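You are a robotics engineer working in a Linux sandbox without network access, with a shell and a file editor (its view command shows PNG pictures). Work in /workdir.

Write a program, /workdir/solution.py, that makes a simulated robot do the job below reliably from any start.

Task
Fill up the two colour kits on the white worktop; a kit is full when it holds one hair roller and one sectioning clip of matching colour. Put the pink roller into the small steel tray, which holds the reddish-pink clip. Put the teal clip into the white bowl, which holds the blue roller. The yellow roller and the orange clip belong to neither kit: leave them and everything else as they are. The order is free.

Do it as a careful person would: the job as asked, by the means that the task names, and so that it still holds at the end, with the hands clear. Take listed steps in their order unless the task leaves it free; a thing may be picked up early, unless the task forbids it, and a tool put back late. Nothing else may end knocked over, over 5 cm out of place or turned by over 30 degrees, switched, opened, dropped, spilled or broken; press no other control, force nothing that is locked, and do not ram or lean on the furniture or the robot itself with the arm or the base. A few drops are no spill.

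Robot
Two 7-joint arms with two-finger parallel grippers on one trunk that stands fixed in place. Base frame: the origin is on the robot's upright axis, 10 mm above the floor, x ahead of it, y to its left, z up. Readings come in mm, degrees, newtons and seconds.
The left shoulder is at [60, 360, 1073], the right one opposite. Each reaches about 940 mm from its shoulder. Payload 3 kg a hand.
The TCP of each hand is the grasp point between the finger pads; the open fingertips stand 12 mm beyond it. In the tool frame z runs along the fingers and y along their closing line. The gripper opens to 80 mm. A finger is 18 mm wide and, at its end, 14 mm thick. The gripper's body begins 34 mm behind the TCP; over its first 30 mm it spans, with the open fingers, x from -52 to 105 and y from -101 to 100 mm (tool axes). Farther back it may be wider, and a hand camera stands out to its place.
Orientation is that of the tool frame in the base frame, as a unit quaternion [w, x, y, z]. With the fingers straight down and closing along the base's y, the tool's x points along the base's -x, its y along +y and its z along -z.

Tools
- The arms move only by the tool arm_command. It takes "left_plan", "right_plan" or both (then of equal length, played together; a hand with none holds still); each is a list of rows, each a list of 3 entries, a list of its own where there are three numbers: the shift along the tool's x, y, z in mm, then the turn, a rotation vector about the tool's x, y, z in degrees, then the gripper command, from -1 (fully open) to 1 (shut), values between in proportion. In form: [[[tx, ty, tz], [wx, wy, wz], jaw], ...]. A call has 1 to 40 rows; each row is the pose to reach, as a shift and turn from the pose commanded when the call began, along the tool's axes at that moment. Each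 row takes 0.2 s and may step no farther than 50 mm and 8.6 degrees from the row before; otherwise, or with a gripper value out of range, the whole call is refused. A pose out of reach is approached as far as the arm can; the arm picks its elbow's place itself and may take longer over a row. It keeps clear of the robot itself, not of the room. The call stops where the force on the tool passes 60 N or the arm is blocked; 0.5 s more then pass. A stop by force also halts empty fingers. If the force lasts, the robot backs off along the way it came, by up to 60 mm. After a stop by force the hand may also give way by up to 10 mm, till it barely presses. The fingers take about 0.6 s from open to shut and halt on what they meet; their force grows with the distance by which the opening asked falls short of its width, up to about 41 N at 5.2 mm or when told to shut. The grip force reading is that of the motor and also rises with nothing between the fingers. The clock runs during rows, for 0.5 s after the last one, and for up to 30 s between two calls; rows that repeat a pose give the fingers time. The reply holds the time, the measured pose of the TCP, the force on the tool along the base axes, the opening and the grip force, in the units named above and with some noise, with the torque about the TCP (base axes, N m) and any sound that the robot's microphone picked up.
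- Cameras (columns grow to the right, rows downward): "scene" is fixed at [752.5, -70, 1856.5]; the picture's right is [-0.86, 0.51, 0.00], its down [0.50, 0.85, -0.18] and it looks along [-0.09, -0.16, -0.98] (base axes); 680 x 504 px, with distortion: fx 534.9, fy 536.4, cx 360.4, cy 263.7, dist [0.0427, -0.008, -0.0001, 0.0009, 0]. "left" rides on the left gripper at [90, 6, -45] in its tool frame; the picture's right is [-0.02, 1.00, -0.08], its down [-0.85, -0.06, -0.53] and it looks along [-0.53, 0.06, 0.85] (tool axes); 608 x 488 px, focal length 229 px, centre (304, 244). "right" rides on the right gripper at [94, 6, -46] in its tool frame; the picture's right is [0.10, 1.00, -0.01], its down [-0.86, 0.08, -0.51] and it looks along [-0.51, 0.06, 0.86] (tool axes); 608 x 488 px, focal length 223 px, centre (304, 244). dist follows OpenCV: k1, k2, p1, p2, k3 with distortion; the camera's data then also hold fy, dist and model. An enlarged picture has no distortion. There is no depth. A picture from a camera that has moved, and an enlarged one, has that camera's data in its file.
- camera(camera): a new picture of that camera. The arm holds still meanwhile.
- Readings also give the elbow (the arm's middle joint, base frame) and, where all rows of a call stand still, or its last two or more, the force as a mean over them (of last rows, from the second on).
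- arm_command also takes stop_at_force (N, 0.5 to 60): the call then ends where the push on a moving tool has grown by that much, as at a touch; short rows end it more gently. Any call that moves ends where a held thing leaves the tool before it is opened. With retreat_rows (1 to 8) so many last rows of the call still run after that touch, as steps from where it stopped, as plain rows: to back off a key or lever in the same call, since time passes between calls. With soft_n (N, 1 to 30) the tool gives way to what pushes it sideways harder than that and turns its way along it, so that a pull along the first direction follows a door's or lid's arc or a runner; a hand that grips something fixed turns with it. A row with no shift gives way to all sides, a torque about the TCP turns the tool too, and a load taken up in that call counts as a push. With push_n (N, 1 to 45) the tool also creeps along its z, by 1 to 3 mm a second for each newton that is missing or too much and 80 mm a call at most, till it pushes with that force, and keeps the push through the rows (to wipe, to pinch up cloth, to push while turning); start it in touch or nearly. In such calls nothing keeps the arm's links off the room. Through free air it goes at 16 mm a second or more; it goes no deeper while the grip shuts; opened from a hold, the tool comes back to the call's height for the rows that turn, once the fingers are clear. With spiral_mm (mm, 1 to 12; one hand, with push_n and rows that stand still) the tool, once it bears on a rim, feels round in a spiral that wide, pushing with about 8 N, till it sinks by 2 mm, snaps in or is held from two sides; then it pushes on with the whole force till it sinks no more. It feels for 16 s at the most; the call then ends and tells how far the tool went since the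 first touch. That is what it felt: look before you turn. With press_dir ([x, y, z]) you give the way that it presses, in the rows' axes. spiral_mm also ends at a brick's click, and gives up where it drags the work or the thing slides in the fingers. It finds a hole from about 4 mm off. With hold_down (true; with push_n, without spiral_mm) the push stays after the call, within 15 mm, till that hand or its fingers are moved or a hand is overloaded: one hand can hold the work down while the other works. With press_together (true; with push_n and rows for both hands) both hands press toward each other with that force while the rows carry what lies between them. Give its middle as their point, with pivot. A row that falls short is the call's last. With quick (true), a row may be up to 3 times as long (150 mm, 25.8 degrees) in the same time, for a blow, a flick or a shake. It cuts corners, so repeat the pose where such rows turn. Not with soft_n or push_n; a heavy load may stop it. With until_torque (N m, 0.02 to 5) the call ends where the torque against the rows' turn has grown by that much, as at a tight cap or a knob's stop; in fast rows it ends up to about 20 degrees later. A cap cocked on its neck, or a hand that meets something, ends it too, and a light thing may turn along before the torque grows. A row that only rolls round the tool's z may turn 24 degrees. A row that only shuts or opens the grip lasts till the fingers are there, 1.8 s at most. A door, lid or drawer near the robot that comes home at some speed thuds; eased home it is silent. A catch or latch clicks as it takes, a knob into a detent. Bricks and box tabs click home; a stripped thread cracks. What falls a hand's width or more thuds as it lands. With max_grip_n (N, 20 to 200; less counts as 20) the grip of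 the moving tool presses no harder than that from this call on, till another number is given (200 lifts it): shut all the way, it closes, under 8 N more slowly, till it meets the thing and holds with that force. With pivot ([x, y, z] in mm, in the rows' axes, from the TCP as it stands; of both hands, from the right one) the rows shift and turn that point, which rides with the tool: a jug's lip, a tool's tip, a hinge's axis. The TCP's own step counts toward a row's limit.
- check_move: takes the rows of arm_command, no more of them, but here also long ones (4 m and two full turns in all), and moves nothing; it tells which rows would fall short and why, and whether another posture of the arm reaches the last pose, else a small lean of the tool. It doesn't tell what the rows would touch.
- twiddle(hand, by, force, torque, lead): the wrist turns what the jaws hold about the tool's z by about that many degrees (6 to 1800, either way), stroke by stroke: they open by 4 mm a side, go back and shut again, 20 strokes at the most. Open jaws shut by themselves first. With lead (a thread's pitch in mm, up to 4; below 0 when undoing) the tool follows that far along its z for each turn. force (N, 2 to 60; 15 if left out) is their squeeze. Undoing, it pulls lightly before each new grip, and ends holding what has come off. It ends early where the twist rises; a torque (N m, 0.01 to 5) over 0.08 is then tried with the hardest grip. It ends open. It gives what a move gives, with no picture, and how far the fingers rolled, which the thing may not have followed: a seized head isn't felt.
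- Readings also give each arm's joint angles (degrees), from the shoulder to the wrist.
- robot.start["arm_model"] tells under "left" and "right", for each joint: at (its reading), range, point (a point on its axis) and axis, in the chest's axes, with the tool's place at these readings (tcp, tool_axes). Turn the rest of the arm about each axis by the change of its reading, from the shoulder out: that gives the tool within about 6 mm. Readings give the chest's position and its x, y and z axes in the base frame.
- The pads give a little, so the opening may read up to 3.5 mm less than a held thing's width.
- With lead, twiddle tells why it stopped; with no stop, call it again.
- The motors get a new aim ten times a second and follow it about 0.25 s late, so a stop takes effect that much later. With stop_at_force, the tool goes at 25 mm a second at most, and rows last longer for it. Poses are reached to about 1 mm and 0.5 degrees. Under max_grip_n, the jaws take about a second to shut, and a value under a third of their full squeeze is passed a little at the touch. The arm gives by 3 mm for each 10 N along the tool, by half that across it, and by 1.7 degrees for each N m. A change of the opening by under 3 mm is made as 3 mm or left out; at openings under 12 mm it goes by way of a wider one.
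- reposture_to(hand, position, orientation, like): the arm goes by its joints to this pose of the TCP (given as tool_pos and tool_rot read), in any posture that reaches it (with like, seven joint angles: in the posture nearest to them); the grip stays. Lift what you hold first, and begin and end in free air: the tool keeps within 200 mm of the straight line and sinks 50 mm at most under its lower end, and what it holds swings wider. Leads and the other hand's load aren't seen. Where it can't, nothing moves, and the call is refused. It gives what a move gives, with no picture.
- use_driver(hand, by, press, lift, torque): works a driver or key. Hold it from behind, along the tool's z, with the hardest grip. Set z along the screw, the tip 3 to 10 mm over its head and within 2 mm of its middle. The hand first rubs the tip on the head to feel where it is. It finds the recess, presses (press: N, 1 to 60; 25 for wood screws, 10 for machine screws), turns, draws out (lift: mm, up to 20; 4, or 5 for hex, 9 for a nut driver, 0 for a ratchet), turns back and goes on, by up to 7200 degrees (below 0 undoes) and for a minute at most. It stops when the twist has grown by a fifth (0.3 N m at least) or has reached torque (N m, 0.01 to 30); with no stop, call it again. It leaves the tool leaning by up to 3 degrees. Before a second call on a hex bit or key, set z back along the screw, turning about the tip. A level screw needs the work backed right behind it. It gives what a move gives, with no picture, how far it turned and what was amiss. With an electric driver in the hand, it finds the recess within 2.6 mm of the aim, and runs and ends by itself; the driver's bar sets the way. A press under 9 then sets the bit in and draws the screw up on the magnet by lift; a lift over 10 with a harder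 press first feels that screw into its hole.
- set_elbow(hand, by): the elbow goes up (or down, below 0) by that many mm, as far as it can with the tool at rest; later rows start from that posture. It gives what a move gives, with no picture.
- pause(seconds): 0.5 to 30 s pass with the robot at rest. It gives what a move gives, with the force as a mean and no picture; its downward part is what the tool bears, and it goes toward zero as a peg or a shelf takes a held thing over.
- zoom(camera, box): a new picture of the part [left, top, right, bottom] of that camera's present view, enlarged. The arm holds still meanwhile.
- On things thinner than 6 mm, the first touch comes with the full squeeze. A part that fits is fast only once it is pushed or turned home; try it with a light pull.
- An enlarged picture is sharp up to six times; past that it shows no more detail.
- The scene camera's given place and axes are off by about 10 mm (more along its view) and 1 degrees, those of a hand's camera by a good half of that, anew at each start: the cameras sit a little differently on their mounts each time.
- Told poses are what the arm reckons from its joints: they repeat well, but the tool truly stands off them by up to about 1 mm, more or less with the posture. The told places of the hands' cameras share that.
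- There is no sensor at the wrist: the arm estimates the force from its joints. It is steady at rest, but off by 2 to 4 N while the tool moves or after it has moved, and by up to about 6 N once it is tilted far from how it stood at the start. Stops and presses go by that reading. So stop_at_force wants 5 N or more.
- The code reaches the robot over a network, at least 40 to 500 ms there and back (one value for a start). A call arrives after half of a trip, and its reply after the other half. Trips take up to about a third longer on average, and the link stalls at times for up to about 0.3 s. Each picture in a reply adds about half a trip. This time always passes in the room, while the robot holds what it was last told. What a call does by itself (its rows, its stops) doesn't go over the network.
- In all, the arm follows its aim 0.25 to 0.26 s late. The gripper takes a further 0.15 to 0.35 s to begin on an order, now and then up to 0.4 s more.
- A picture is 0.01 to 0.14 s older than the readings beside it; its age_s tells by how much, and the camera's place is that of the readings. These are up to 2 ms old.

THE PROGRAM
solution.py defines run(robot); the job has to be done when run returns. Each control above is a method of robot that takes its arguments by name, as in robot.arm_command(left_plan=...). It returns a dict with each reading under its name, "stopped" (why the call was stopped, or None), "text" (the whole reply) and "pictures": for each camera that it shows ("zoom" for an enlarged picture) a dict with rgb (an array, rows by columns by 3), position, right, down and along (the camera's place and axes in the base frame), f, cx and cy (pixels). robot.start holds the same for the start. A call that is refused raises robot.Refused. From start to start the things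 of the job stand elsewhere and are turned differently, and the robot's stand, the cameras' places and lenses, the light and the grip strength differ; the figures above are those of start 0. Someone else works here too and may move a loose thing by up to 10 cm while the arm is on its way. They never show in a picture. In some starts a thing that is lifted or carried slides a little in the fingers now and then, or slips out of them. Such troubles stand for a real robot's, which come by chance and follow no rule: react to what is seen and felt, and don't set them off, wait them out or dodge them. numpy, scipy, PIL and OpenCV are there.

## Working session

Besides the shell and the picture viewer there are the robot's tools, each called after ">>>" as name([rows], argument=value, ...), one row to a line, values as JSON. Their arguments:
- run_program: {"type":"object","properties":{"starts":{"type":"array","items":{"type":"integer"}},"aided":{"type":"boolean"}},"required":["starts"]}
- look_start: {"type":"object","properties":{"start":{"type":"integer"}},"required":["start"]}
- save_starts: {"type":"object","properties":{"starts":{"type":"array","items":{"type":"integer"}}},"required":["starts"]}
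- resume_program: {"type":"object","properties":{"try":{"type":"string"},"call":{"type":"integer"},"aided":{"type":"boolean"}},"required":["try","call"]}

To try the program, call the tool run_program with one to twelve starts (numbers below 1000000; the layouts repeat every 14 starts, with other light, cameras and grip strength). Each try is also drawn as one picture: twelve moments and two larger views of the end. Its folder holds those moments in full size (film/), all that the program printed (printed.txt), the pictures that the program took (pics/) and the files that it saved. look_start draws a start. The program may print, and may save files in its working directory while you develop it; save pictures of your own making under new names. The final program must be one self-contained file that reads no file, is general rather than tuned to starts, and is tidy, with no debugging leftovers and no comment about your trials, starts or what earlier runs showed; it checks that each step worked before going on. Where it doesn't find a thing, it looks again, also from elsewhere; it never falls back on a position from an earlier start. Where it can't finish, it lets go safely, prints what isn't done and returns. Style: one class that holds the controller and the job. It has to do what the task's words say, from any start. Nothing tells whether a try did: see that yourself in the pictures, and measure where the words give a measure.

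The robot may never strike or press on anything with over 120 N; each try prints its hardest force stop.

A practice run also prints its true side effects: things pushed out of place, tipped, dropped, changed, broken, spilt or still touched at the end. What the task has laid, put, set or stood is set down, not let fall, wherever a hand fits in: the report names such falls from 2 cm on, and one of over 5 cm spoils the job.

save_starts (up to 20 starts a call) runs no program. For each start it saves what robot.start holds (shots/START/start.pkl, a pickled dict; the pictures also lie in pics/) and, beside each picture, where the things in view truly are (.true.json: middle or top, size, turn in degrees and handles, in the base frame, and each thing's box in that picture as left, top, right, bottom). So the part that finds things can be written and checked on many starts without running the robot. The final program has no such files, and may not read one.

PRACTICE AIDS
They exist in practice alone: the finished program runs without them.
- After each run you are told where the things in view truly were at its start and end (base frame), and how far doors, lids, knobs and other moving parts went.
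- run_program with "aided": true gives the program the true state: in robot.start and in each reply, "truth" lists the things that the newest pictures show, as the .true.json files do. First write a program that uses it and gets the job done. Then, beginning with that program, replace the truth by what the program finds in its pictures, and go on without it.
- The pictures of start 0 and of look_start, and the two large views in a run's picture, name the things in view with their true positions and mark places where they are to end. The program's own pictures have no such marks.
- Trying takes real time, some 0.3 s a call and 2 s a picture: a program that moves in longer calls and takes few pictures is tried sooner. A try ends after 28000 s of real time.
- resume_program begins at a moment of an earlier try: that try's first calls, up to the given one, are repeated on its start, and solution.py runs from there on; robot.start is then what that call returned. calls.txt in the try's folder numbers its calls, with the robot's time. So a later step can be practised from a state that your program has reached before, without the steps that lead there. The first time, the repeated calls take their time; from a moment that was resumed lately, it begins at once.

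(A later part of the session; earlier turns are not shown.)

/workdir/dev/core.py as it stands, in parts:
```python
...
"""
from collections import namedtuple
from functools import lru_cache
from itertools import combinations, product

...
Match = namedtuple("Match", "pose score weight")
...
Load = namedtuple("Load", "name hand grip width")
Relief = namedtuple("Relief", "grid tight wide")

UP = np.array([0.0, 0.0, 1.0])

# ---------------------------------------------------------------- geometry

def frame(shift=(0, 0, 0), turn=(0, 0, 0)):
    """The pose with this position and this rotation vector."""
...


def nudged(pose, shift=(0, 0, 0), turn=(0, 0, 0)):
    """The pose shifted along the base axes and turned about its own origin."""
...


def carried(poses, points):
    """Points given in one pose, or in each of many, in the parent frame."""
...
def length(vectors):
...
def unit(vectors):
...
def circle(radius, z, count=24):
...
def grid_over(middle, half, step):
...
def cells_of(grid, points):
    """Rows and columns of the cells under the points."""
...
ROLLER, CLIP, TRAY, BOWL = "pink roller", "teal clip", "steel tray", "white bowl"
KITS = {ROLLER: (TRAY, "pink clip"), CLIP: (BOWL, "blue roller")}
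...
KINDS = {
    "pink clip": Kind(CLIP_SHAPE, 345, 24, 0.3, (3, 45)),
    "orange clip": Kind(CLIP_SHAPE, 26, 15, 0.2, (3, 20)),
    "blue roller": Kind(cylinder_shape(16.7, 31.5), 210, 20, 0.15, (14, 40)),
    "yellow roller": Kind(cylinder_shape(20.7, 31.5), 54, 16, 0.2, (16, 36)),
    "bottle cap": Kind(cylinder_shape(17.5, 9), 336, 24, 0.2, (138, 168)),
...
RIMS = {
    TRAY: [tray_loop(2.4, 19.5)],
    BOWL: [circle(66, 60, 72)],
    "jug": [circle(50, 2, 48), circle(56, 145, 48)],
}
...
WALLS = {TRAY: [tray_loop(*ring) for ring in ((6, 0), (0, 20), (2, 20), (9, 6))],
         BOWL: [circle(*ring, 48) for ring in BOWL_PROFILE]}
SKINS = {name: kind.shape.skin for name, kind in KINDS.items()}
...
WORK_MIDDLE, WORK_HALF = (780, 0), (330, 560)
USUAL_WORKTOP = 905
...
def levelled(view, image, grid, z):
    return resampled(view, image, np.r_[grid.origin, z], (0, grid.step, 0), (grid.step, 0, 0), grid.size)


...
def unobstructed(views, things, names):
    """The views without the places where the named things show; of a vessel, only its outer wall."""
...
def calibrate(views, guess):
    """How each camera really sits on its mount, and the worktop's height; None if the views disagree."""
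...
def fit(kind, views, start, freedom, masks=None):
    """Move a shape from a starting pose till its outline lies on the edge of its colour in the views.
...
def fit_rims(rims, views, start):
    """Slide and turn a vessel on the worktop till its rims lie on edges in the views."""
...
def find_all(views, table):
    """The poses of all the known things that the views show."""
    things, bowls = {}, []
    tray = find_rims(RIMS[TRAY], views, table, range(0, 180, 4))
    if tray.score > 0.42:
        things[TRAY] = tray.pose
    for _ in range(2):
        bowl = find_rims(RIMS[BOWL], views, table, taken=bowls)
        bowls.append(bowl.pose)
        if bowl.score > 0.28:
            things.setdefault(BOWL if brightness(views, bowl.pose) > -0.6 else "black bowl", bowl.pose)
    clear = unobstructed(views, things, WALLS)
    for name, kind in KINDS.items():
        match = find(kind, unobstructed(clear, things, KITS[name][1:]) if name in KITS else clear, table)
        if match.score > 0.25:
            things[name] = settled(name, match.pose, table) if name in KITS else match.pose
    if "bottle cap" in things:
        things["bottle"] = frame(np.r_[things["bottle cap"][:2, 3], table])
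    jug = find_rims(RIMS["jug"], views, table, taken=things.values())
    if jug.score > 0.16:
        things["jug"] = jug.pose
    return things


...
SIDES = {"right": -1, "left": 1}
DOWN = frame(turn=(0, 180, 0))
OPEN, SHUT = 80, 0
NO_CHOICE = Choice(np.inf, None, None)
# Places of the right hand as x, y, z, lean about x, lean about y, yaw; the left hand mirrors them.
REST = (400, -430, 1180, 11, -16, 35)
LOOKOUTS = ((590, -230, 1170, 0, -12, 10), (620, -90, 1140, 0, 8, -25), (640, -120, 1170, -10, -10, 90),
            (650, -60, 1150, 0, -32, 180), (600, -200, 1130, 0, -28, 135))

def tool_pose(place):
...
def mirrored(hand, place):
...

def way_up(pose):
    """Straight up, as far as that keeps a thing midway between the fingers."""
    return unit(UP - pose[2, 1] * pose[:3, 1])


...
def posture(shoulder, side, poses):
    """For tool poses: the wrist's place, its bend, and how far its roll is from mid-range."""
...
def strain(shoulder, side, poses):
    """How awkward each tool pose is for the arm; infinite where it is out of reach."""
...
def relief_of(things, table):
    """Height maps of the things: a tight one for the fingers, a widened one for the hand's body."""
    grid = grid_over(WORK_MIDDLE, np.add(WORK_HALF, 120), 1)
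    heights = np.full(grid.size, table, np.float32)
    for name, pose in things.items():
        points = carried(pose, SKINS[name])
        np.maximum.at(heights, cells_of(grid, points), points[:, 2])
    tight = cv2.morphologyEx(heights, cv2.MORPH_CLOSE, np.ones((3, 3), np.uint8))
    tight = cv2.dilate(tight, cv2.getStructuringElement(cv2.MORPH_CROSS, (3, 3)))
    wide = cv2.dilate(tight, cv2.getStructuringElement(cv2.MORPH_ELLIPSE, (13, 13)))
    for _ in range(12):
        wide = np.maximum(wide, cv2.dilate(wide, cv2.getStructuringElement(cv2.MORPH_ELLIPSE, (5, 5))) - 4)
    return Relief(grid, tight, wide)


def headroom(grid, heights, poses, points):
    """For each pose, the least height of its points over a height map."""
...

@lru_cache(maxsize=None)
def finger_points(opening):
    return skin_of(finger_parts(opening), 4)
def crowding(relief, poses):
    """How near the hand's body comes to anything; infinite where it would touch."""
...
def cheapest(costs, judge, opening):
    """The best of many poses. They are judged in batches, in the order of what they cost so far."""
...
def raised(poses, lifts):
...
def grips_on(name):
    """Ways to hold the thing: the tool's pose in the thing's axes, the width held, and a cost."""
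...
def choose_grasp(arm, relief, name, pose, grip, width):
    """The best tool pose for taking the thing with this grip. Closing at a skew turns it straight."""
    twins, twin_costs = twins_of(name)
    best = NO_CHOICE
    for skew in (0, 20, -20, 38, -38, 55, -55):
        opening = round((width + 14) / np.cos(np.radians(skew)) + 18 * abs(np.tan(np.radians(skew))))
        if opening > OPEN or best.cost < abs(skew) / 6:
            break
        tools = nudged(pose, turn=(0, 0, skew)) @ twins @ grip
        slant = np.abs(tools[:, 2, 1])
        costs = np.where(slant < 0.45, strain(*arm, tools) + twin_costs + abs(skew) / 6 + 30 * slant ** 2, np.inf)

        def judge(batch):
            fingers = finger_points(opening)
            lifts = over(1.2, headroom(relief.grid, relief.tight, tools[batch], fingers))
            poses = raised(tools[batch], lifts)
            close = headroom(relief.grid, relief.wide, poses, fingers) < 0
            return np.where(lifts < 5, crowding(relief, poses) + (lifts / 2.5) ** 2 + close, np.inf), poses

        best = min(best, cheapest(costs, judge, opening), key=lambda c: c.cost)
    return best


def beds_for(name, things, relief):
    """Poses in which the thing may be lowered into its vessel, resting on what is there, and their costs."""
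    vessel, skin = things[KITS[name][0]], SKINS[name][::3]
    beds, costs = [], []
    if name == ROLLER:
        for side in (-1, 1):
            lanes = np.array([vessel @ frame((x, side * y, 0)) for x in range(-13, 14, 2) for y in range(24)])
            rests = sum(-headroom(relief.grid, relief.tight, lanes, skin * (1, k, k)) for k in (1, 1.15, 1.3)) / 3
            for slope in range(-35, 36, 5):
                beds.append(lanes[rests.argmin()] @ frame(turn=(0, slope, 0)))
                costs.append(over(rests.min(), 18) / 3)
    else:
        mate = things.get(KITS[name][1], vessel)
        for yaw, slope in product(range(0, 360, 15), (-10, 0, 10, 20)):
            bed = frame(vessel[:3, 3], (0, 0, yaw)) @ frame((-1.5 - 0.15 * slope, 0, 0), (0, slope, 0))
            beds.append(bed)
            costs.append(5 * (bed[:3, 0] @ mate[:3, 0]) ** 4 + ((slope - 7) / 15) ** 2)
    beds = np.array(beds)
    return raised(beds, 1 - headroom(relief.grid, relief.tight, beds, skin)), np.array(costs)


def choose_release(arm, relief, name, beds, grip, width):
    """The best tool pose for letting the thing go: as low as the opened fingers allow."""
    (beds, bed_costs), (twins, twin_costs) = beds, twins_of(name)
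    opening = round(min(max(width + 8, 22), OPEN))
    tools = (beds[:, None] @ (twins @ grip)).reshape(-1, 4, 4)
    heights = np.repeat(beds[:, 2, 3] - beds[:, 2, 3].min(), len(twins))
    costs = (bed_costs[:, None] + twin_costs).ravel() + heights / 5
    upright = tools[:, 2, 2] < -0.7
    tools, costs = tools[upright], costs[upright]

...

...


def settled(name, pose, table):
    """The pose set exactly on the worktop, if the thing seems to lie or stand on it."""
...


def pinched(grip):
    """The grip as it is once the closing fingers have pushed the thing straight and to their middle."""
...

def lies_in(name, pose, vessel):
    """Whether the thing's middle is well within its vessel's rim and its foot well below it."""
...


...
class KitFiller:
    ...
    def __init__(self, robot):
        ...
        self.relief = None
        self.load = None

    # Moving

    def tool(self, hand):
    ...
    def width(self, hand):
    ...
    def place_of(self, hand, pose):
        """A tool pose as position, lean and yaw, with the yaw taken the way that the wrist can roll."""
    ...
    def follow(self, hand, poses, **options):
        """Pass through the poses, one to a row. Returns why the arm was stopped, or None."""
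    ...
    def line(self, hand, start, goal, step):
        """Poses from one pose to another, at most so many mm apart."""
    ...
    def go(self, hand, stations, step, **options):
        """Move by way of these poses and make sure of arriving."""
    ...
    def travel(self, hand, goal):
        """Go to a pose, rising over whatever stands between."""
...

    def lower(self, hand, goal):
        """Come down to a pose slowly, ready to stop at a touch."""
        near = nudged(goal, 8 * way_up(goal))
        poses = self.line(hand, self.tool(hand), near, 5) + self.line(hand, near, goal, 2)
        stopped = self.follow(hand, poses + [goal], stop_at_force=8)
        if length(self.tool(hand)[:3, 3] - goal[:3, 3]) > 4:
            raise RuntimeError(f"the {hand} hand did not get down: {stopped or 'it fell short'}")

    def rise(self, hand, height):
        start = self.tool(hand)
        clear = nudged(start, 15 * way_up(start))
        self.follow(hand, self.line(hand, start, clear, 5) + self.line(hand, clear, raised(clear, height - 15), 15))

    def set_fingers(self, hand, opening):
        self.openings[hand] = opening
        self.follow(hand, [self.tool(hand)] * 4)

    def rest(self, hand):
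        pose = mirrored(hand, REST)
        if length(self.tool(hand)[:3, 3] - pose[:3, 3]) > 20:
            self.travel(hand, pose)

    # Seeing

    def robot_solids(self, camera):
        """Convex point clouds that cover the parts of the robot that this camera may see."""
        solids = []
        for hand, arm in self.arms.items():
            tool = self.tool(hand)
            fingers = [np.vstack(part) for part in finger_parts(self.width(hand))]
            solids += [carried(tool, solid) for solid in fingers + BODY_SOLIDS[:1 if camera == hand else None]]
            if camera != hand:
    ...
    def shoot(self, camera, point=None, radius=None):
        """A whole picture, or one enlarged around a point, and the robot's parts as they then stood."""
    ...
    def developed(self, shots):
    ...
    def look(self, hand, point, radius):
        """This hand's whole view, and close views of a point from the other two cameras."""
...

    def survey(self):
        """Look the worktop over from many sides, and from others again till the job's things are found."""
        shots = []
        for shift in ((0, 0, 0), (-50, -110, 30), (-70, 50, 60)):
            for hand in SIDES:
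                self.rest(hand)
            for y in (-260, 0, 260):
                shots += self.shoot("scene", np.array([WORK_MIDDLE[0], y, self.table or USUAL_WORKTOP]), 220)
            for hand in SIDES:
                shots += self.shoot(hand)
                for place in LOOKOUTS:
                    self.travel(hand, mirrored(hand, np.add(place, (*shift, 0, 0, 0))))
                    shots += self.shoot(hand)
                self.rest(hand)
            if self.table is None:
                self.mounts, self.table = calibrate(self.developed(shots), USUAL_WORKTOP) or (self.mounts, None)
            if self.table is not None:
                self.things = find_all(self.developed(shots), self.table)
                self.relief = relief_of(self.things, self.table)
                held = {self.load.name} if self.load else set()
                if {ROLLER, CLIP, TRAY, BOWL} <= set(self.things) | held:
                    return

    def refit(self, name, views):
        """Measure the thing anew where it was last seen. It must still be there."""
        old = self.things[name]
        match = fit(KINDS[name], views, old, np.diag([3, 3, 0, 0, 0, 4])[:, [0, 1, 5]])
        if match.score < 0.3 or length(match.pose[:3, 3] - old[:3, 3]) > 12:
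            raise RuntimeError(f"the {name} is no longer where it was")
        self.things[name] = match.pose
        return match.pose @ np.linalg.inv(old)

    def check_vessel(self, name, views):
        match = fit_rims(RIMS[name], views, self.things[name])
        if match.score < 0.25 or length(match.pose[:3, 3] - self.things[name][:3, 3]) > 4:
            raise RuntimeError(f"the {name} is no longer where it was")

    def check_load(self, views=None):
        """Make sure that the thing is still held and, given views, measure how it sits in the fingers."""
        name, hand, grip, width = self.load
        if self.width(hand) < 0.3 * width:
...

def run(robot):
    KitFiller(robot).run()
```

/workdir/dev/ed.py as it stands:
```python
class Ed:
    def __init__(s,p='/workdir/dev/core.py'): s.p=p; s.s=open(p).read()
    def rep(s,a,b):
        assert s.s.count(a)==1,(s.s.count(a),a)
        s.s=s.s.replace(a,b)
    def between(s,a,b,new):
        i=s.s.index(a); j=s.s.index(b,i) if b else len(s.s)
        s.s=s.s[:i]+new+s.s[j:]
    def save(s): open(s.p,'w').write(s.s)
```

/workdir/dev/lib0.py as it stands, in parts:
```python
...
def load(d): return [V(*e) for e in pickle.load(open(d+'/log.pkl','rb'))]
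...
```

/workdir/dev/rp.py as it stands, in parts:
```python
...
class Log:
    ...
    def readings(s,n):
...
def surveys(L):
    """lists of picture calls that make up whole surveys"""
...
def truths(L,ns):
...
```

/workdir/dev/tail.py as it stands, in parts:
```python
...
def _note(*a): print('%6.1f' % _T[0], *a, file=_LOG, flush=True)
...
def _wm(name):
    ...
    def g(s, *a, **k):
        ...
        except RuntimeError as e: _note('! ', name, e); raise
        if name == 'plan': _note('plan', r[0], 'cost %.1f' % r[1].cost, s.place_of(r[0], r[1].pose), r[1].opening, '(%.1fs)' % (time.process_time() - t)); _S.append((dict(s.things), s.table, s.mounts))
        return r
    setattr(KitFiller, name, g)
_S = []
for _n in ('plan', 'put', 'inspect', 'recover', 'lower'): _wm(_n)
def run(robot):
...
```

```bash
cd /workdir && grep -n -A14 "#100 " runs/007_start3/notes.txt | cut -c1-200; cat > /tmp/a.py <<'E'
import sys; sys.path.insert(0,'/workdir/dev')
from rp import *
L=Log('007_start3')
for n in range(95,125):
    T=truths(L,[n]); 
    L.k.readings=L.readings(n); tool=L.k.tool('left')
    if CLIP in T:
        t=T[CLIP]; print(n,L.calls[n-1][0],L.calls[n-1][1].get('camera',''),carried(np.linalg.inv(tool),np.array([t['centre']]))[0],t['yaw'],t['tilt'],L.k.width('left'),tool[:3,3])
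E
python3 /tmp/a.py
```

```text
95 zoom right [6.  0.6 6.2] -20.0 3 12.1 [588.9 -31.2 967.7]
96 camera left [6.  0.6 6.2] -20.0 3 12.1 [588.9 -31.2 967.7]
97 arm_command  [5.8 0.9 6.6] -91.0 3 12.0 [ 747.5  111.6 1013. ]
98 zoom scene [5.8 0.9 6.6] -91.0 3 12.0 [ 747.5  111.6 1013. ]
99 zoom right [5.8 0.9 6.6] -91.0 3 12.0 [ 747.5  111.6 1013. ]
100 camera left [5.8 0.9 6.6] -91.0 3 12.0 [ 747.5  111.6 1013. ]
101 arm_command  [6.3 0.9 6.3] -90.0 3 12.0 [747.1 110.2 988.8]
102 arm_command  [6.4 0.8 6.2] -91.0 2 12.0 [747.6 110.1 964.7]
103 arm_command  [5.4 5.4 6.2] -91.0 4 22.0 [747.5 110.2 964.7]
104 arm_command  [5.8 5.2 6.6] -91.0 4 22.0 [ 747.2  110.3 1025.1]
105 arm_command  [ 6.2 34.2  6.6] -91.0 4 79.8 [ 723.1  119.  1066.3]
106 camera left [ 6.2 34.2  6.6] -91.0 4 79.8 [ 723.1  119.  1066.3]
107 arm_command  [ 5.9 34.3  6.9] -91.0 3 79.8 [ 699.5  127.3 1107.1]
108 camera left [ 5.9 34.3  6.9] -91.0 3 79.8 [ 699.5  127.3 1107.1]
109 arm_command  [ 5.6 34.4  6.7] -35.0 20 79.8 [ 399.9  429.  1181.5]
110 zoom scene [ 5.6 34.4  6.7] -35.0 20 79.8 [ 399.9  429.  1181.5]
111 zoom scene [ 5.3 34.   6.8] -35.0 20 79.8 [ 399.9  429.  1181.5]
112 zoom scene [ 5.3 34.   6.8] -35.0 20 79.8 [ 399.9  429.  1181.5]
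113 zoom scene [ 5.3 34.   6.8] -35.0 20 79.8 [ 399.9  429.  1181.5]
114 camera right [ 5.3 34.   6.8] -35.0 20 79.8 [ 399.9  429.  1181.5]
115 arm_command  [ 5.8 34.1  6.6] -35.0 20 79.8 [ 400.3  429.1 1181.5]
116 camera right [ 5.5 33.7  6.7] -35.0 20 79.8 [ 400.3  429.1 1181.5]
117 arm_command  [ 5.6 34.   6.5] -35.0 20 79.8 [ 400.2  429.2 1181.4]
118 camera right [ 5.6 34.   6.5] -35.0 20 79.8 [ 400.2  429.2 1181.4]
119 arm_command  [ 5.9 34.1  6.5] -34.0 20 79.8 [ 400.3  429.  1181.5]
120 camera right [ 5.9 34.1  6.5] -34.0 20 79.8 [ 400.3  429.  1181.5]
121 arm_command  [ 5.7 34.   6.5] -34.0 20 79.8 [ 400.3  429.2 1181.4]
122 camera right [ 5.7 34.   6.5] -34.0 20 79.8 [ 400.3  429.2 1181.4]
123 arm_command  [ 5.9 33.7  6.9] -34.0 20 79.8 [ 400.5  428.4 1181.8]
124 camera right [ 6.2 34.1  6.8] -34.0 20 79.8 [ 400.5  428.4 1181.8]
```

```bash
cd /workdir && python3 - <<'E'
import glob,json,collections
c=collections.Counter()
for d in glob.glob('shots/*'):
    s=set()
    for f in glob.glob(d+'/**/*.true.json',recursive=True):
        j=json.load(open(f)); j=j if isinstance(j,list) else j.get('things',j)
        s|={t['name'] for t in j}
    c.update(s)
print(c)
E
python3 - <<'E'
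import sys; sys.path.insert(0,'/workdir/dev')
from rp import *
L=Log('007_start1')
for i,c in enumerate(L.calls):
    if c[2].get('stopped'): print(i+1,c[2]['stopped'],'\n',c[2]['text'][:900])
print(L.start['arm_model']['right'])
E
```

```text
Counter({'tint bowl': 40, 'sectioning clip': 40, 'small hair roller': 40, 'pin tray': 40, 'orange clip jaw': 37, 'teal clip jaw': 37, 'lid': 36, 'hair grip': 28, 'developer bottle': 27, 'tint brush': 26, 'medium hair roller': 24, 'pink clip jaw': 16, 'kitchen scale tare button': 15, 'measuring jug': 7, 'kitchen scale': 4, 'large hair roller': 2})
39 stopped in row 6 (right hand): the held thing left the tool; the commanded pose is now the measured one 
 time: 81.5
left_tool_pos: [399.4, 429.4, 1180.7]
left_tool_rot: [0.162, 0.295, 0.94, -0.051]
left_ft_force: [-1.3, -1.2, -2.2]
left_ft_torque: [-0.01, -0.28, 0.19]
left_gripper_width: 80.0
left_grip_force: 0.1
left_joint angles: [-17.9, -47.2, -1.1, 147.6, 15.9, 68.6, -58.0]
left_elbow: [-108.1, 308.1, 1348.1]
right_tool_pos: [667.7, -64.0, 997.7]
right_tool_rot: [-0.217, -0.651, 0.698, -0.206]
right_ft_force: [0.6, 0.8, -0.2]
right_ft_torque: [0.01, 0.09, 0.06]
right_gripper_width: 0.0
right_grip_force: 17.3
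right_joint angles: [15.3, 45.3, 30.3, 67.0, -45.0, 99.5, -40.1]
right_elbow: [314.0, -247.1, 1243.9]
right joints allow a turn about the tool's z of: [160.0, -170.0]
chest position: [0.0, 0.1, 1073.1]
chest axes: [[1.0, 0.0, 0.0], [0.0, 1.0, 0.0], [0.0, 0.0, 1.0]]
stopped in row 6 (right hand): the held thing left the tool; the commanded pose is now the measured one
{'at': [13.11, -12.1, 6.81, 115.24, 1.48, 76.73, 19.49], 'range': [[-164.0, 164.0], [-99.0, 99.0], [-164.0, 164.0], [6.0, 174.0], [-164.0, 164.0], [-33.0, 179.0], [-209.0, 119.0]], 'point': [[60.0, -360.0, 0.0], [60.0, -360.0, 0.0], [-4.5, -375.0, 309.0], [71.3, -347.3, 326.2], [440.9, -214.7, 318.6], [440.9, -214.7, 318.6], [523.9, -185.3, 211.7]], 'axis': [[0.0, 0.0, 1.0], [-0.2268, 0.9739, 0.0], [-0.2042, -0.0475, 0.9778], [-0.3382, 0.9407, -0.0249], [0.918, 0.324, -0.2287], [-0.3328, 0.943, 0.0002], [0.0008, 0.0005, -1.0]], 'slides': [False, False, False, False, False, False, False], 'tcp': [524.0, -185.3, 111.7], 'tool_axes': [[-1.0, 0.001, -0.0008], [0.001, 1.0, 0.0005], [0.0008, 0.0005, -1.0]]}
```

View /workdir/runs/008_start11/film.png

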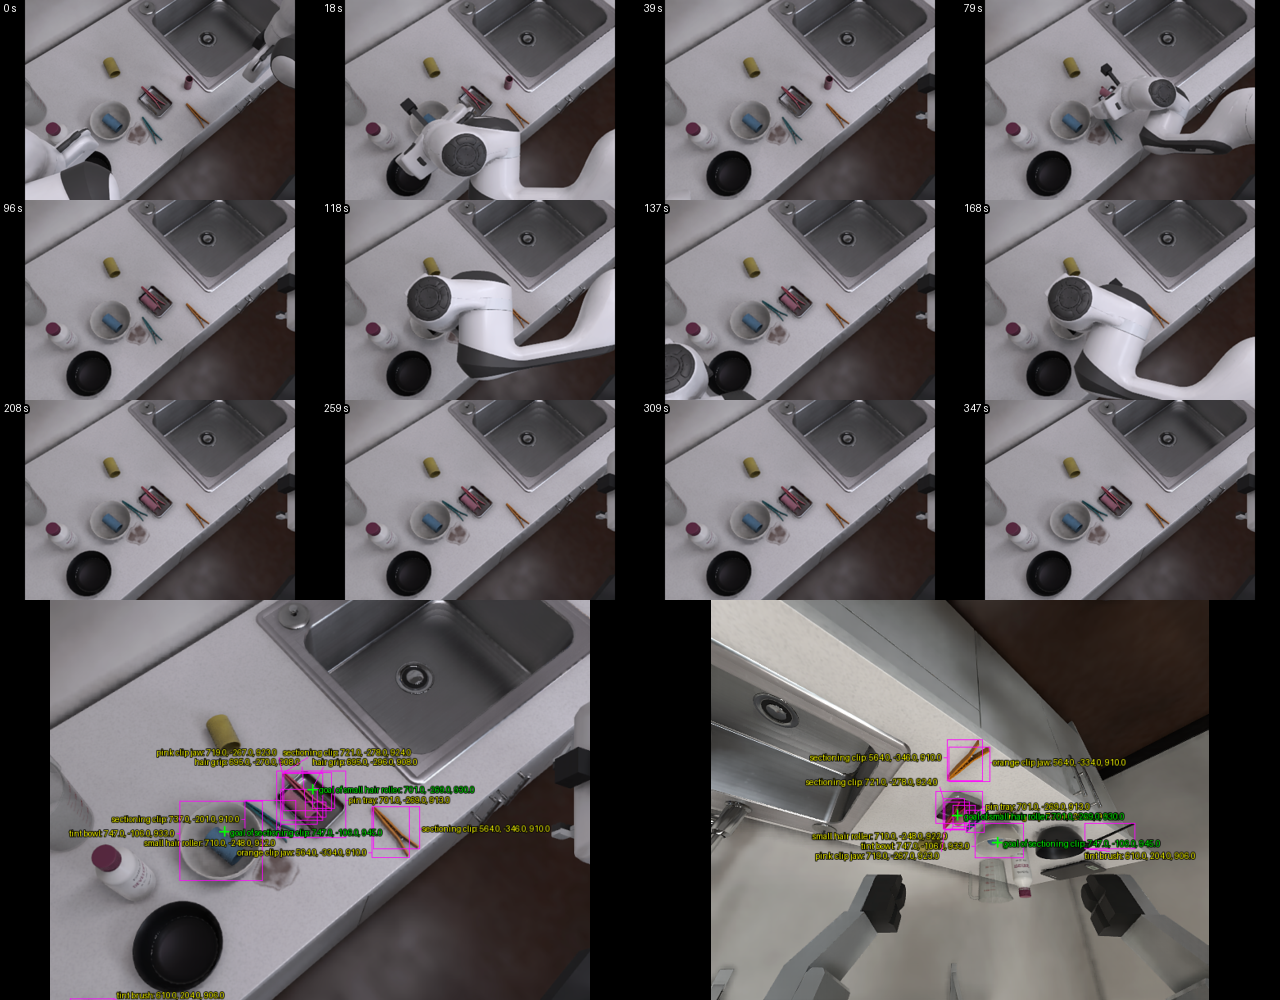

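```bash
cd /workdir && cp dev/core.py dev/core_v2.py && cat > /tmp/e.py <<'E'
import sys; sys.path.insert(0,'/workdir/dev')
from ed import Ed
e=Ed()
e.rep('from collections import namedtuple\n','from collections import namedtuple\nfrom contextlib import suppress\n')
e.rep('"grid tight wide")','"grid tight wide occupied")')
e.rep('''        if match.score > 0.25:
            things[name] = settled(name, match.pose, table) if name in KITS else match.pose
''','''        if match.score > (0.35 if name in KITS else 0.25):
            things[name] = settled(name, match.pose, table) if name in KITS else match.pose
''')
e.rep('''REST = (400, -430, 1180, 11, -16, 35)
''','''REST = (400, -430, 1180, 11, -16, 35)
REST_JOINTS = [8, -51, -20, 148, -3, 66, -42]
''')
e.rep('''    """Height maps of the things: a tight one for the fingers, a widened one for the hand's body."""
    grid = grid_over(WORK_MIDDLE, np.add(WORK_HALF, 120), 1)
    heights = np.full(grid.size, table, np.float32)
    for name, pose in things.items():
        points = carried(pose, SKINS[name])
        np.maximum.at(heights, cells_of(grid, points), points[:, 2])
''','''    """Maps of the things: their heights, tight for the fingers and widened for the hand, and their feet."""
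    grid = grid_over(WORK_MIDDLE, np.add(WORK_HALF, 120), 1)
    heights, feet = np.full(grid.size, table, np.float32), np.zeros(grid.size, np.uint8)
    for name, pose in things.items():
        points = carried(pose, SKINS[name])
        np.maximum.at(heights, cells_of(grid, points), points[:, 2])
        feet[cells_of(grid, points[points[:, 2] < table + 16])] = 1
''')
e.rep('''    return Relief(grid, tight, wide)
''','''    return Relief(grid, tight, wide, cv2.dilate(feet, np.ones((3, 3), np.uint8)))
''')
e.rep('''@lru_cache(maxsize=None)
def finger_points''','''def overlap(relief, name, poses):
    """For each pose, the share of the thing that is where others stand."""
    return relief.occupied[cells_of(relief.grid, carried(poses, SKINS[name][::4]))].mean(axis=-1)


@lru_cache(maxsize=None)
def finger_points''')
e.rep('''        tools = nudged(pose, turn=(0, 0, skew)) @ twins @ grip
''','''        tools = pose @ twins @ grip
        tools[:, :, :3] = frame(turn=(0, 0, skew)) @ tools[:, :, :3]
''')
e.rep('''            close = headroom(relief.grid, relief.wide, poses, fingers) < 0
            return np.where(lifts < 5, crowding(relief, poses) + (lifts / 2.5) ** 2 + close, np.inf), poses
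''','''            extra = crowding(relief, poses) + (lifts / 2.5) ** 2
            extra += headroom(relief.grid, relief.wide, poses, fingers) < 0
            if skew:
                extra += 5 * (overlap(relief, name, poses @ np.linalg.inv(twins[batch] @ grip)) > 0)
            return np.where(lifts < 5, extra, np.inf), poses
''')
e.rep('for y in range(24)])','for y in range(22)])')
e.rep('''def settled(name''','''def way_out(relief, name, pose, tool, opening):
    """The least move that lifts a held thing off the worktop and brings it out from under any rim."""
    moves = np.array([frame(shift) for reach in range(0, 33, 4) for shift in circle(reach, 3)])
    swollen = np.vstack(carried(pose, SKINS[name][::8]) + circle(3, 0, 6)[:, None])
    free = ((headroom(relief.grid, relief.tight, moves, swollen) > -8)
            & (headroom(relief.grid, relief.tight, moves @ tool, finger_points(opening)) > 0)
            & np.isfinite(crowding(relief, moves @ tool)))
    return moves[free.argmax()]


def slideways(name, things, relief):
    """Straight ways, as moves, along which the thing can slide among the others to where a hand fits."""
    pose, ways = things[name], []
    bounds = cv2.convexHull(np.float32([other[:2, 3] for other in things.values()]))
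    yaw = np.angle(pose[:2, 0] @ (1, 1j), deg=True)
    grasps = np.array([tool_pose((*(pose[:3, 3] + 10 * UP), 0, 0, yaw + spin)) for spin in (0, 180)])
    for heading in circle(1, 0, 48):
        moves = np.array([frame(heading * distance) for distance in range(0, 151, 6)])
        overlaps = overlap(relief, name, moves @ pose)
        for k, move in enumerate(moves):
            spot = (move @ pose)[:2, 3].tolist()
            if overlaps[k] > overlaps[0] + 0.02 or cv2.pointPolygonTest(bounds, spot, True) < -20:
                break
            room = headroom(relief.grid, relief.tight, move @ grasps, finger_points(40))
            if k > 3 and np.any((room > 0) & (crowding(relief, move @ grasps) < 1)):
                ways.append(moves[:k + 1])
                break
    return ways


def choose_drag(arm, relief, name, pose, way):
    """The best tool pose for setting the shut fingertips on the thing's middle to draw it along a way."""
    fingers, skin = finger_points(SHUT), carried(pose, SKINS[name])
    top = np.r_[pose[:2, 3], skin[length(skin[:, :2] - pose[:2, 3]) < 10, 2].max()]
    leans = [(0, tilt, 0) for tilt in range(-36, 37, 12)] + [(tilt, 0, 0) for tilt in (-24, -12, 12, 24)]
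    tools = np.array([frame(turn=(0, 0, yaw)) @ frame(turn=lean) @ DOWN for yaw in range(0, 360, 15) for lean in leans])
    for tool, tips in zip(tools, carried(tools, fingers)):
        tool[:3, 3] = top - tips[tips[:, 2] < tips[:, 2].min() + 0.3].mean(axis=0)

    def judge(batch):
        poses = way[::2, None] @ tools[batch]
        clear = headroom(relief.grid, relief.tight, poses, finger_points(4)).min(axis=0) > 2
        return np.where(clear, (crowding(relief, poses) + strain(*arm, poses)).max(axis=0), np.inf), tools[batch]

    crosswise = 1 - (unit(way[-1, :3, 3]) @ pose[:3, 0]) ** 2
    return cheapest(strain(*arm, tools) + len(way) / 5 + 2 * crosswise, judge, SHUT)


def settled(name''')
e.between('def lies_in','# ------------------------------------------------','''def lies_in(name, vessel, things):
    """Whether the thing is seen with its middle well within the vessel's rim and its foot below it."""
    if not {name, vessel} <= things.keys():
        return False
    local = np.linalg.inv(things[vessel]) @ things[name]
    foot = carried(local, SKINS[name])[:, 2].min()
    if vessel == TRAY:
        return abs(local[0, 3]) < 42 and abs(local[1, 3]) < 31 and foot < 17
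    return length(local[:2, 3]) < 45 and foot < 50


''')
e.rep('''        self.load = None

    # Moving''','''        self.load = None
        self.doubted = {}

    # Moving''')
e.between('    def lower(self','    # Seeing','''    def lower(self, hand, goal):
        """Come down to a pose slowly, ready to stop at a touch."""
        near = nudged(goal, 8 * way_up(goal))
        poses = self.line(hand, self.tool(hand), near, 5) + self.line(hand, near, goal, 2)
        stopped = self.follow(hand, poses + [goal], stop_at_force=8)
        if length(self.tool(hand)[:3, 3] - goal[:3, 3]) > 4:
            raise RuntimeError(f"the {hand} hand did not get down: {stopped or 'it fell short'}")

    def rise(self, hand, height):
        """Lift the hand, gently at first. Returns why it was stopped, or None."""
        start = self.tool(hand)
        clear = nudged(start, 15 * way_up(start))
        poses = self.line(hand, start, clear, 5) + self.line(hand, clear, raised(clear, height - 15), 12)
        return self.follow(hand, poses + poses[-1:])

    def set_fingers(self, hand, opening):
        self.openings[hand] = opening
        self.follow(hand, [self.tool(hand)] * 4)

    def rest(self, hand):
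        """Take the hand out of the way, and bring the arm back to its usual posture."""
        pose = mirrored(hand, REST)
        if length(self.tool(hand)[:3, 3] - pose[:3, 3]) > 20:
            self.travel(hand, pose)
        self.openings[hand] = OPEN
        if abs(self.readings[hand + "_joint angles"][0] - REST_JOINTS[0]) > 25:
            with suppress(self.robot.Refused):
                self.readings = self.robot.reposture_to(hand=hand, position=self.readings[hand + "_tool_pos"],
                                                        orientation=self.readings[hand + "_tool_rot"], like=REST_JOINTS)

''')
e.between('    def survey(self','def run(robot)','''    def survey(self):
        """Look the worktop over from many sides, and from others again till the job's things are found."""
        found = {}
        for shift in ((0, 0, 0), (-50, -110, 30), (-70, 50, 60)):
            shots = []
            for hand in SIDES:
                self.rest(hand)
            for y in (-260, 0, 260):
                shots += self.shoot("scene", np.array([WORK_MIDDLE[0], y, self.table or USUAL_WORKTOP]), 220)
            for hand in SIDES:
                shots += self.shoot(hand)
                for place in LOOKOUTS:
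                    self.travel(hand, mirrored(hand, np.add(place, (*shift, 0, 0, 0))))
                    shots += self.shoot(hand)
                self.rest(hand)
            if self.table is None:
                self.mounts, self.table = calibrate(self.developed(shots), USUAL_WORKTOP) or (self.mounts, None)
            if self.table is not None:
                found.update(find_all(self.developed(shots), self.table))
                self.things, self.relief = found, relief_of(found, self.table)
                if all({name, *kit} <= found.keys() for name, kit in KITS.items()):
                    return

    def locate(self, name, views):
        """Measure a thing anew from nearby. It must be seen where it was, unless two surveys agree on that."""
        old = self.things[name]
        if name in RIMS:
            match = fit_rims(RIMS[name], views, old)
        else:
            views = unobstructed(views, self.things, [*WALLS, KITS[name][1]])
            match = fit(KINDS[name], views, old, np.diag([3, 3, 0, 0, 0, 4])[:, [0, 1, 5]])
        if match.score > 0.22 and length(match.pose[:3, 3] - old[:3, 3]) < 9:
            return match.pose
        if length(self.doubted.get(name, np.inf) - old[:3, 3]) < 5:
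            return old
        self.doubted[name] = old[:3, 3]
        raise RuntimeError(f"the {name} is not seen where it was")

    def check_load(self, views):
        """Make sure that the thing is still held, see how it sits in the fingers, and tell how far it slid."""
        name, hand, grip, width = self.load
        if self.width(hand) < 0.3 * width:
            raise RuntimeError(f"the {name} is not in the fingers")
        tool, held, best = self.tool(hand), np.linalg.inv(grip), Match(None, 0, 0)
        freedom = np.kron(np.eye(2), tool[:3, :3]) * (4, 0.3, 4, 1, 8, 2)
        for slide, swing in product((0, 16, -16, 32, -32), (0, 25, -25)):
            if best.score < 0.4:
                start = tool @ frame(turn=(0, swing, 0)) @ held @ frame((slide, 0, 0))
                best = max(best, fit(KINDS[name], views, start, freedom), key=lambda match: match.score)
        if best.score > 0.3:
            self.load = self.load._replace(grip=np.linalg.inv(best.pose) @ tool)
        core = KINDS[name].shape.core
        return length(carried(self.load.grip @ held, core) - core).max()

    def clings(self):
        """Whether the thing that was let go has come along on one of the opened fingers."""
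        name, hand, grip, width = self.load
        views, play = self.developed(self.shoot(hand)), (self.width(hand) - width) / 2
        for side in (-1, 1):
            start = self.tool(hand) @ frame((0, side * play, 0)) @ np.linalg.inv(grip)
            match = fit(KINDS[name], views, start, np.eye(6))
            if match.score > 0.35 and length(match.pose[:3, 3] - start[:3, 3]) < 9:
                return True
        return False

    # The job

    def plan(self, name):
        """The hand, grasp and width with which the thing can both be taken and be set down, or None."""
        beds, options = beds_for(name, self.things, self.relief), []
        for hand, (grip, width, cost) in product(SIDES, grips_on(name)):
            grasp = choose_grasp(self.arms[hand], self.relief, name, self.things[name], grip, width)
            options.append((cost + grasp.cost, hand, grasp, grip, width))
        least, best = np.inf, None
        for cost, hand, grasp, grip, width in sorted(options, key=lambda option: option[0]):
            if cost < least:
                cost += choose_release(self.arms[hand], self.relief, name, beds, grip, width).cost
            if cost < least:
                least, best = cost, (hand, grasp, width)
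        return best

    def approach(self, name, hand, choice):
        """Bring the fingers down to the thing, making sure on the way that it is still there."""
        goal, seen = choice.pose, self.things[name]
        room = headroom(self.relief.grid, self.relief.wide, goal, finger_points(OPEN))
        self.travel(hand, nudged(goal, max(55, 10 - room) * way_up(goal)))
        self.things[name] = self.locate(name, self.look(hand, seen[:3, 3], 90))
        goal = self.things[name] @ np.linalg.inv(seen) @ goal
        self.set_fingers(hand, choice.opening)
        self.go(hand, [nudged(goal, 35 * way_up(goal))], 6)
        self.locate(name, self.developed(self.shoot(hand)))
        self.lower(hand, goal)

    def slide_out(self, name):
        """Draw a hemmed-in thing into the open, with the shut fingertips resting on it."""
        ways = slideways(name, self.things, self.relief)
        options = [(choose_drag(self.arms[hand], self.relief, name, self.things[name], way), hand, way[-1])
                   for hand, way in product(SIDES, ways)]
        options = [option for option in options if option[0] is not NO_CHOICE]
        if not options:
            raise RuntimeError(f"there is no clear way to the {name}")
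        choice, hand, move = min(options, key=lambda option: option[0].cost)
        self.approach(name, hand, choice)
        tool = self.tool(hand)
        self.follow(hand, [tool] * 5 + self.line(hand, tool, move @ tool, 5), push_n=6, press_dir=(-tool[2, :3]).tolist())
        self.rise(hand, 60)

    def take(self, name, hand, grasp, width):
        self.approach(name, hand, grasp)
        self.set_fingers(hand, SHUT)
        if not -6 < self.width(hand) - width < 8:
            raise RuntimeError(f"the fingers did not close on the {name}")
        tool = self.tool(hand)
        self.load = Load(name, hand, pinched(np.linalg.inv(self.things[name]) @ tool), self.width(hand))
        pose = tool @ np.linalg.inv(self.load.grip)
        move = way_out(self.relief, name, pose, tool, round(self.load.width))
        self.things[name] = raised(move @ pose, -move[2, 3])
        if move[:2, 3].any():
            self.go(hand, [raised(tool, move[2, 3]), move @ tool], 4)
        if self.rise(hand, 40):
            raise RuntimeError(f"the {name} did not come up")
        self.check_load(self.look(hand, self.tool(hand)[:3, 3], 90))

    def put(self, name, hand):
        """Carry the held thing to its vessel and set it down there, allowing for any slide in the fingers."""
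        vessel, beds = KITS[name][0], beds_for(name, self.things, self.relief)

        def hover(height):
            choice = choose_release(self.arms[hand], self.relief, name, beds, self.load.grip, self.width(hand))
            if choice is NO_CHOICE:
                raise RuntimeError(f"there is no clear way to set the {name} down")
            self.travel(hand, raised(choice.pose, height))
            return choice, self.look(hand, self.things[vessel][:3, 3] + 50 * UP, 110)

        release, views = hover(50)
        self.check_load(views)
        self.locate(vessel, views)
        for _ in range(3):
            release, views = hover(25)
            if self.check_load(views) < 4:
                break
        self.lower(hand, release.pose)
        self.let_go(hand, release.opening)

    def let_go(self, hand, opening):
        """Open the fingers and lift them off. A thing that clings is set down again and pinched loose."""
        down = self.tool(hand)
        self.set_fingers(hand, opening)
        for _ in range(3):
            self.rise(hand, 22)
            if not self.clings():
                break
            with suppress(RuntimeError):
                self.lower(hand, down)
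            self.set_fingers(hand, SHUT)
            self.set_fingers(hand, opening)
        self.load = None
        self.rise(hand, 45)

    def put_back(self):
        """Set the held thing down where it was taken, or where the hand is if it cannot get there."""
        name, hand, grip, width = self.load
        home = raised(self.things[name] @ grip, 1)
        with suppress(RuntimeError):
            self.travel(hand, raised(home, 25))
        tool = self.tool(hand)
        with suppress(RuntimeError):
            self.lower(hand, raised(tool, home[2, 3] - tool[2, 3]))
        self.let_go(hand, loose(width))

    def free_hands(self):
        """After a setback: set down what is still held, and lift the hands away from the things."""
        if self.load:
            self.set_fingers(self.load.hand, SHUT)
            if self.width(self.load.hand) > 0.3 * self.load.width:
                self.put_back()
            self.load = None
        for hand in SIDES:
            if self.table is not None and self.tool(hand)[2, 3] < self.table + 90:
                if self.openings[hand] == SHUT:
                    self.set_fingers(hand, loose(self.width(hand)))
                self.rise(hand, 70)

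    def fill(self, name):
        missing = {name, KITS[name][0]} - self.things.keys()
        if missing:
            raise RuntimeError("not found: " + ", ".join(sorted(missing)))
        self.relief = relief_of({other: pose for other, pose in self.things.items() if other != name}, self.table)
        plan = self.plan(name)
        if plan is None:
            self.slide_out(name)
        else:
            self.take(name, *plan)
            self.put(name, plan[0])

    def run(self):
        """Look, fill a kit that is not seen to be full, and look again, till both are."""
        tries = dict.fromkeys(KITS, 0)
        for _ in range(16):
            try:
                self.free_hands()
                self.survey()
                waiting = [name for name, (vessel, _) in KITS.items()
                           if tries[name] < 6 and not lies_in(name, vessel, self.things)]
                if not waiting:
                    break
                name = min(waiting, key=tries.get)
                tries[name] += 1
                self.fill(name)
            except (RuntimeError, self.robot.Refused) as setback:
                print(f"Looking again: {setback}.")
        for name, (vessel, mate) in KITS.items():
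            for thing in (name, mate):
                if not lies_in(thing, vessel, self.things):
                    print(f"Not done: the {thing} is not seen in the {vessel}.")


''')
e.rep('''    opening = round(min(max(width + 8, 22), OPEN))
''','''    opening = loose(width)
''')
e.rep('''def way_up(pose):''','''def loose(width):
    """The opening that lets a thing of this width go."""
    return round(min(max(width + 8, 22), OPEN))


def way_up(pose):''')
e.save()
t=Ed('/workdir/dev/tail.py')
t.rep("if name == 'plan': _note(","if name in ('clings', 'check_load'): _note(name, r)\n        if name == 'survey': _S.append((dict(s.things), s.table, s.mounts))\n        if name == 'plan' and r: _note(")
t.rep("; _S.append((dict(s.things), s.table, s.mounts))\n        return r","\n        return r")
t.rep("('plan', 'put', 'inspect', 'recover', 'lower')","('plan', 'put', 'survey', 'put_back', 'slide_out', 'lower', 'clings', 'check_load', 'locate')")
t.rep("            return r\n        return f","            if n == 'reposture_to': _note('  #%d' % len(_CALLS), n, k['hand'], r[k['hand'] + '_tool_pos'], r[k['hand'] + '_joint angles'], r['stopped'])\n            return r\n        return f")
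t.save()
E
python3 /tmp/e.py && cat > /tmp/b.py <<'E'
import sys,time; sys.path.insert(0,'/workdir/dev')
from rp import *
L=Log('008_start11'); k=L.k
k.things=find_all(L.views(surveys(L)[1]),L.table)
k.relief=relief_of({o:p for o,p in k.things.items() if o!=CLIP},k.table)
t=time.time(); p=k.plan(CLIP); print(p and (p[0],p[1].cost,k.place_of(p[0],p[1].pose),p[1].opening),time.time()-t)
t=time.time(); ways=slideways(CLIP,k.things,k.relief); print(len(ways),time.time()-t)
for w in ways:
    for h in SIDES:
        t=time.time(); c=choose_drag(k.arms[h],k.relief,CLIP,k.things[CLIP],w)
        print(w[-1,:3,3],h,c.cost,c.pose is not None and k.place_of(h,c.pose),time.time()-t)
E
python3 /tmp/b.py
```

```text
None 1.1229469776153564
6 0.07659029960632324
[-122.    50.5    0. ] right inf False 0.15535640716552734
[-122.    50.5    0. ] left inf False 0.03248786926269531
[-121.7   32.6    0. ] right inf False 0.13660001754760742
[-121.7   32.6    0. ] left inf False 0.02929091453552246
[-113.    14.9    0. ] right inf False 0.13192415237426758
[-113.    14.9    0. ] left inf False 0.028073549270629883
[-102.    0.    0.] right 8.007288423737117 [ 736.4 -189.2  930.    12.    -0.    90. ] 0.11281490325927734
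[-102.    0.    0.] left inf False 0.025832414627075195
[-107.1  -14.1    0. ] right 8.174225332842994 [ 736.4 -189.2  930.    12.    -0.    90. ] 0.12769699096679688
[-107.1  -14.1    0. ] left inf False 0.028506755828857422
[-121.7  -32.6    0. ] right 8.809310069632087 [ 736.4 -189.2  930.    12.    -0.    90. ] 0.1461029052734375
[-121.7  -32.6    0. ] left inf False 0.030658483505249023
```

```bash
cd /workdir && cat dev/core.py dev/tail.py > solution.py && python3 -m pyflakes dev/core.py 2>&1 | head; python3 -c "import solution"
```

```text
python3.13: No module named pyflakes
```

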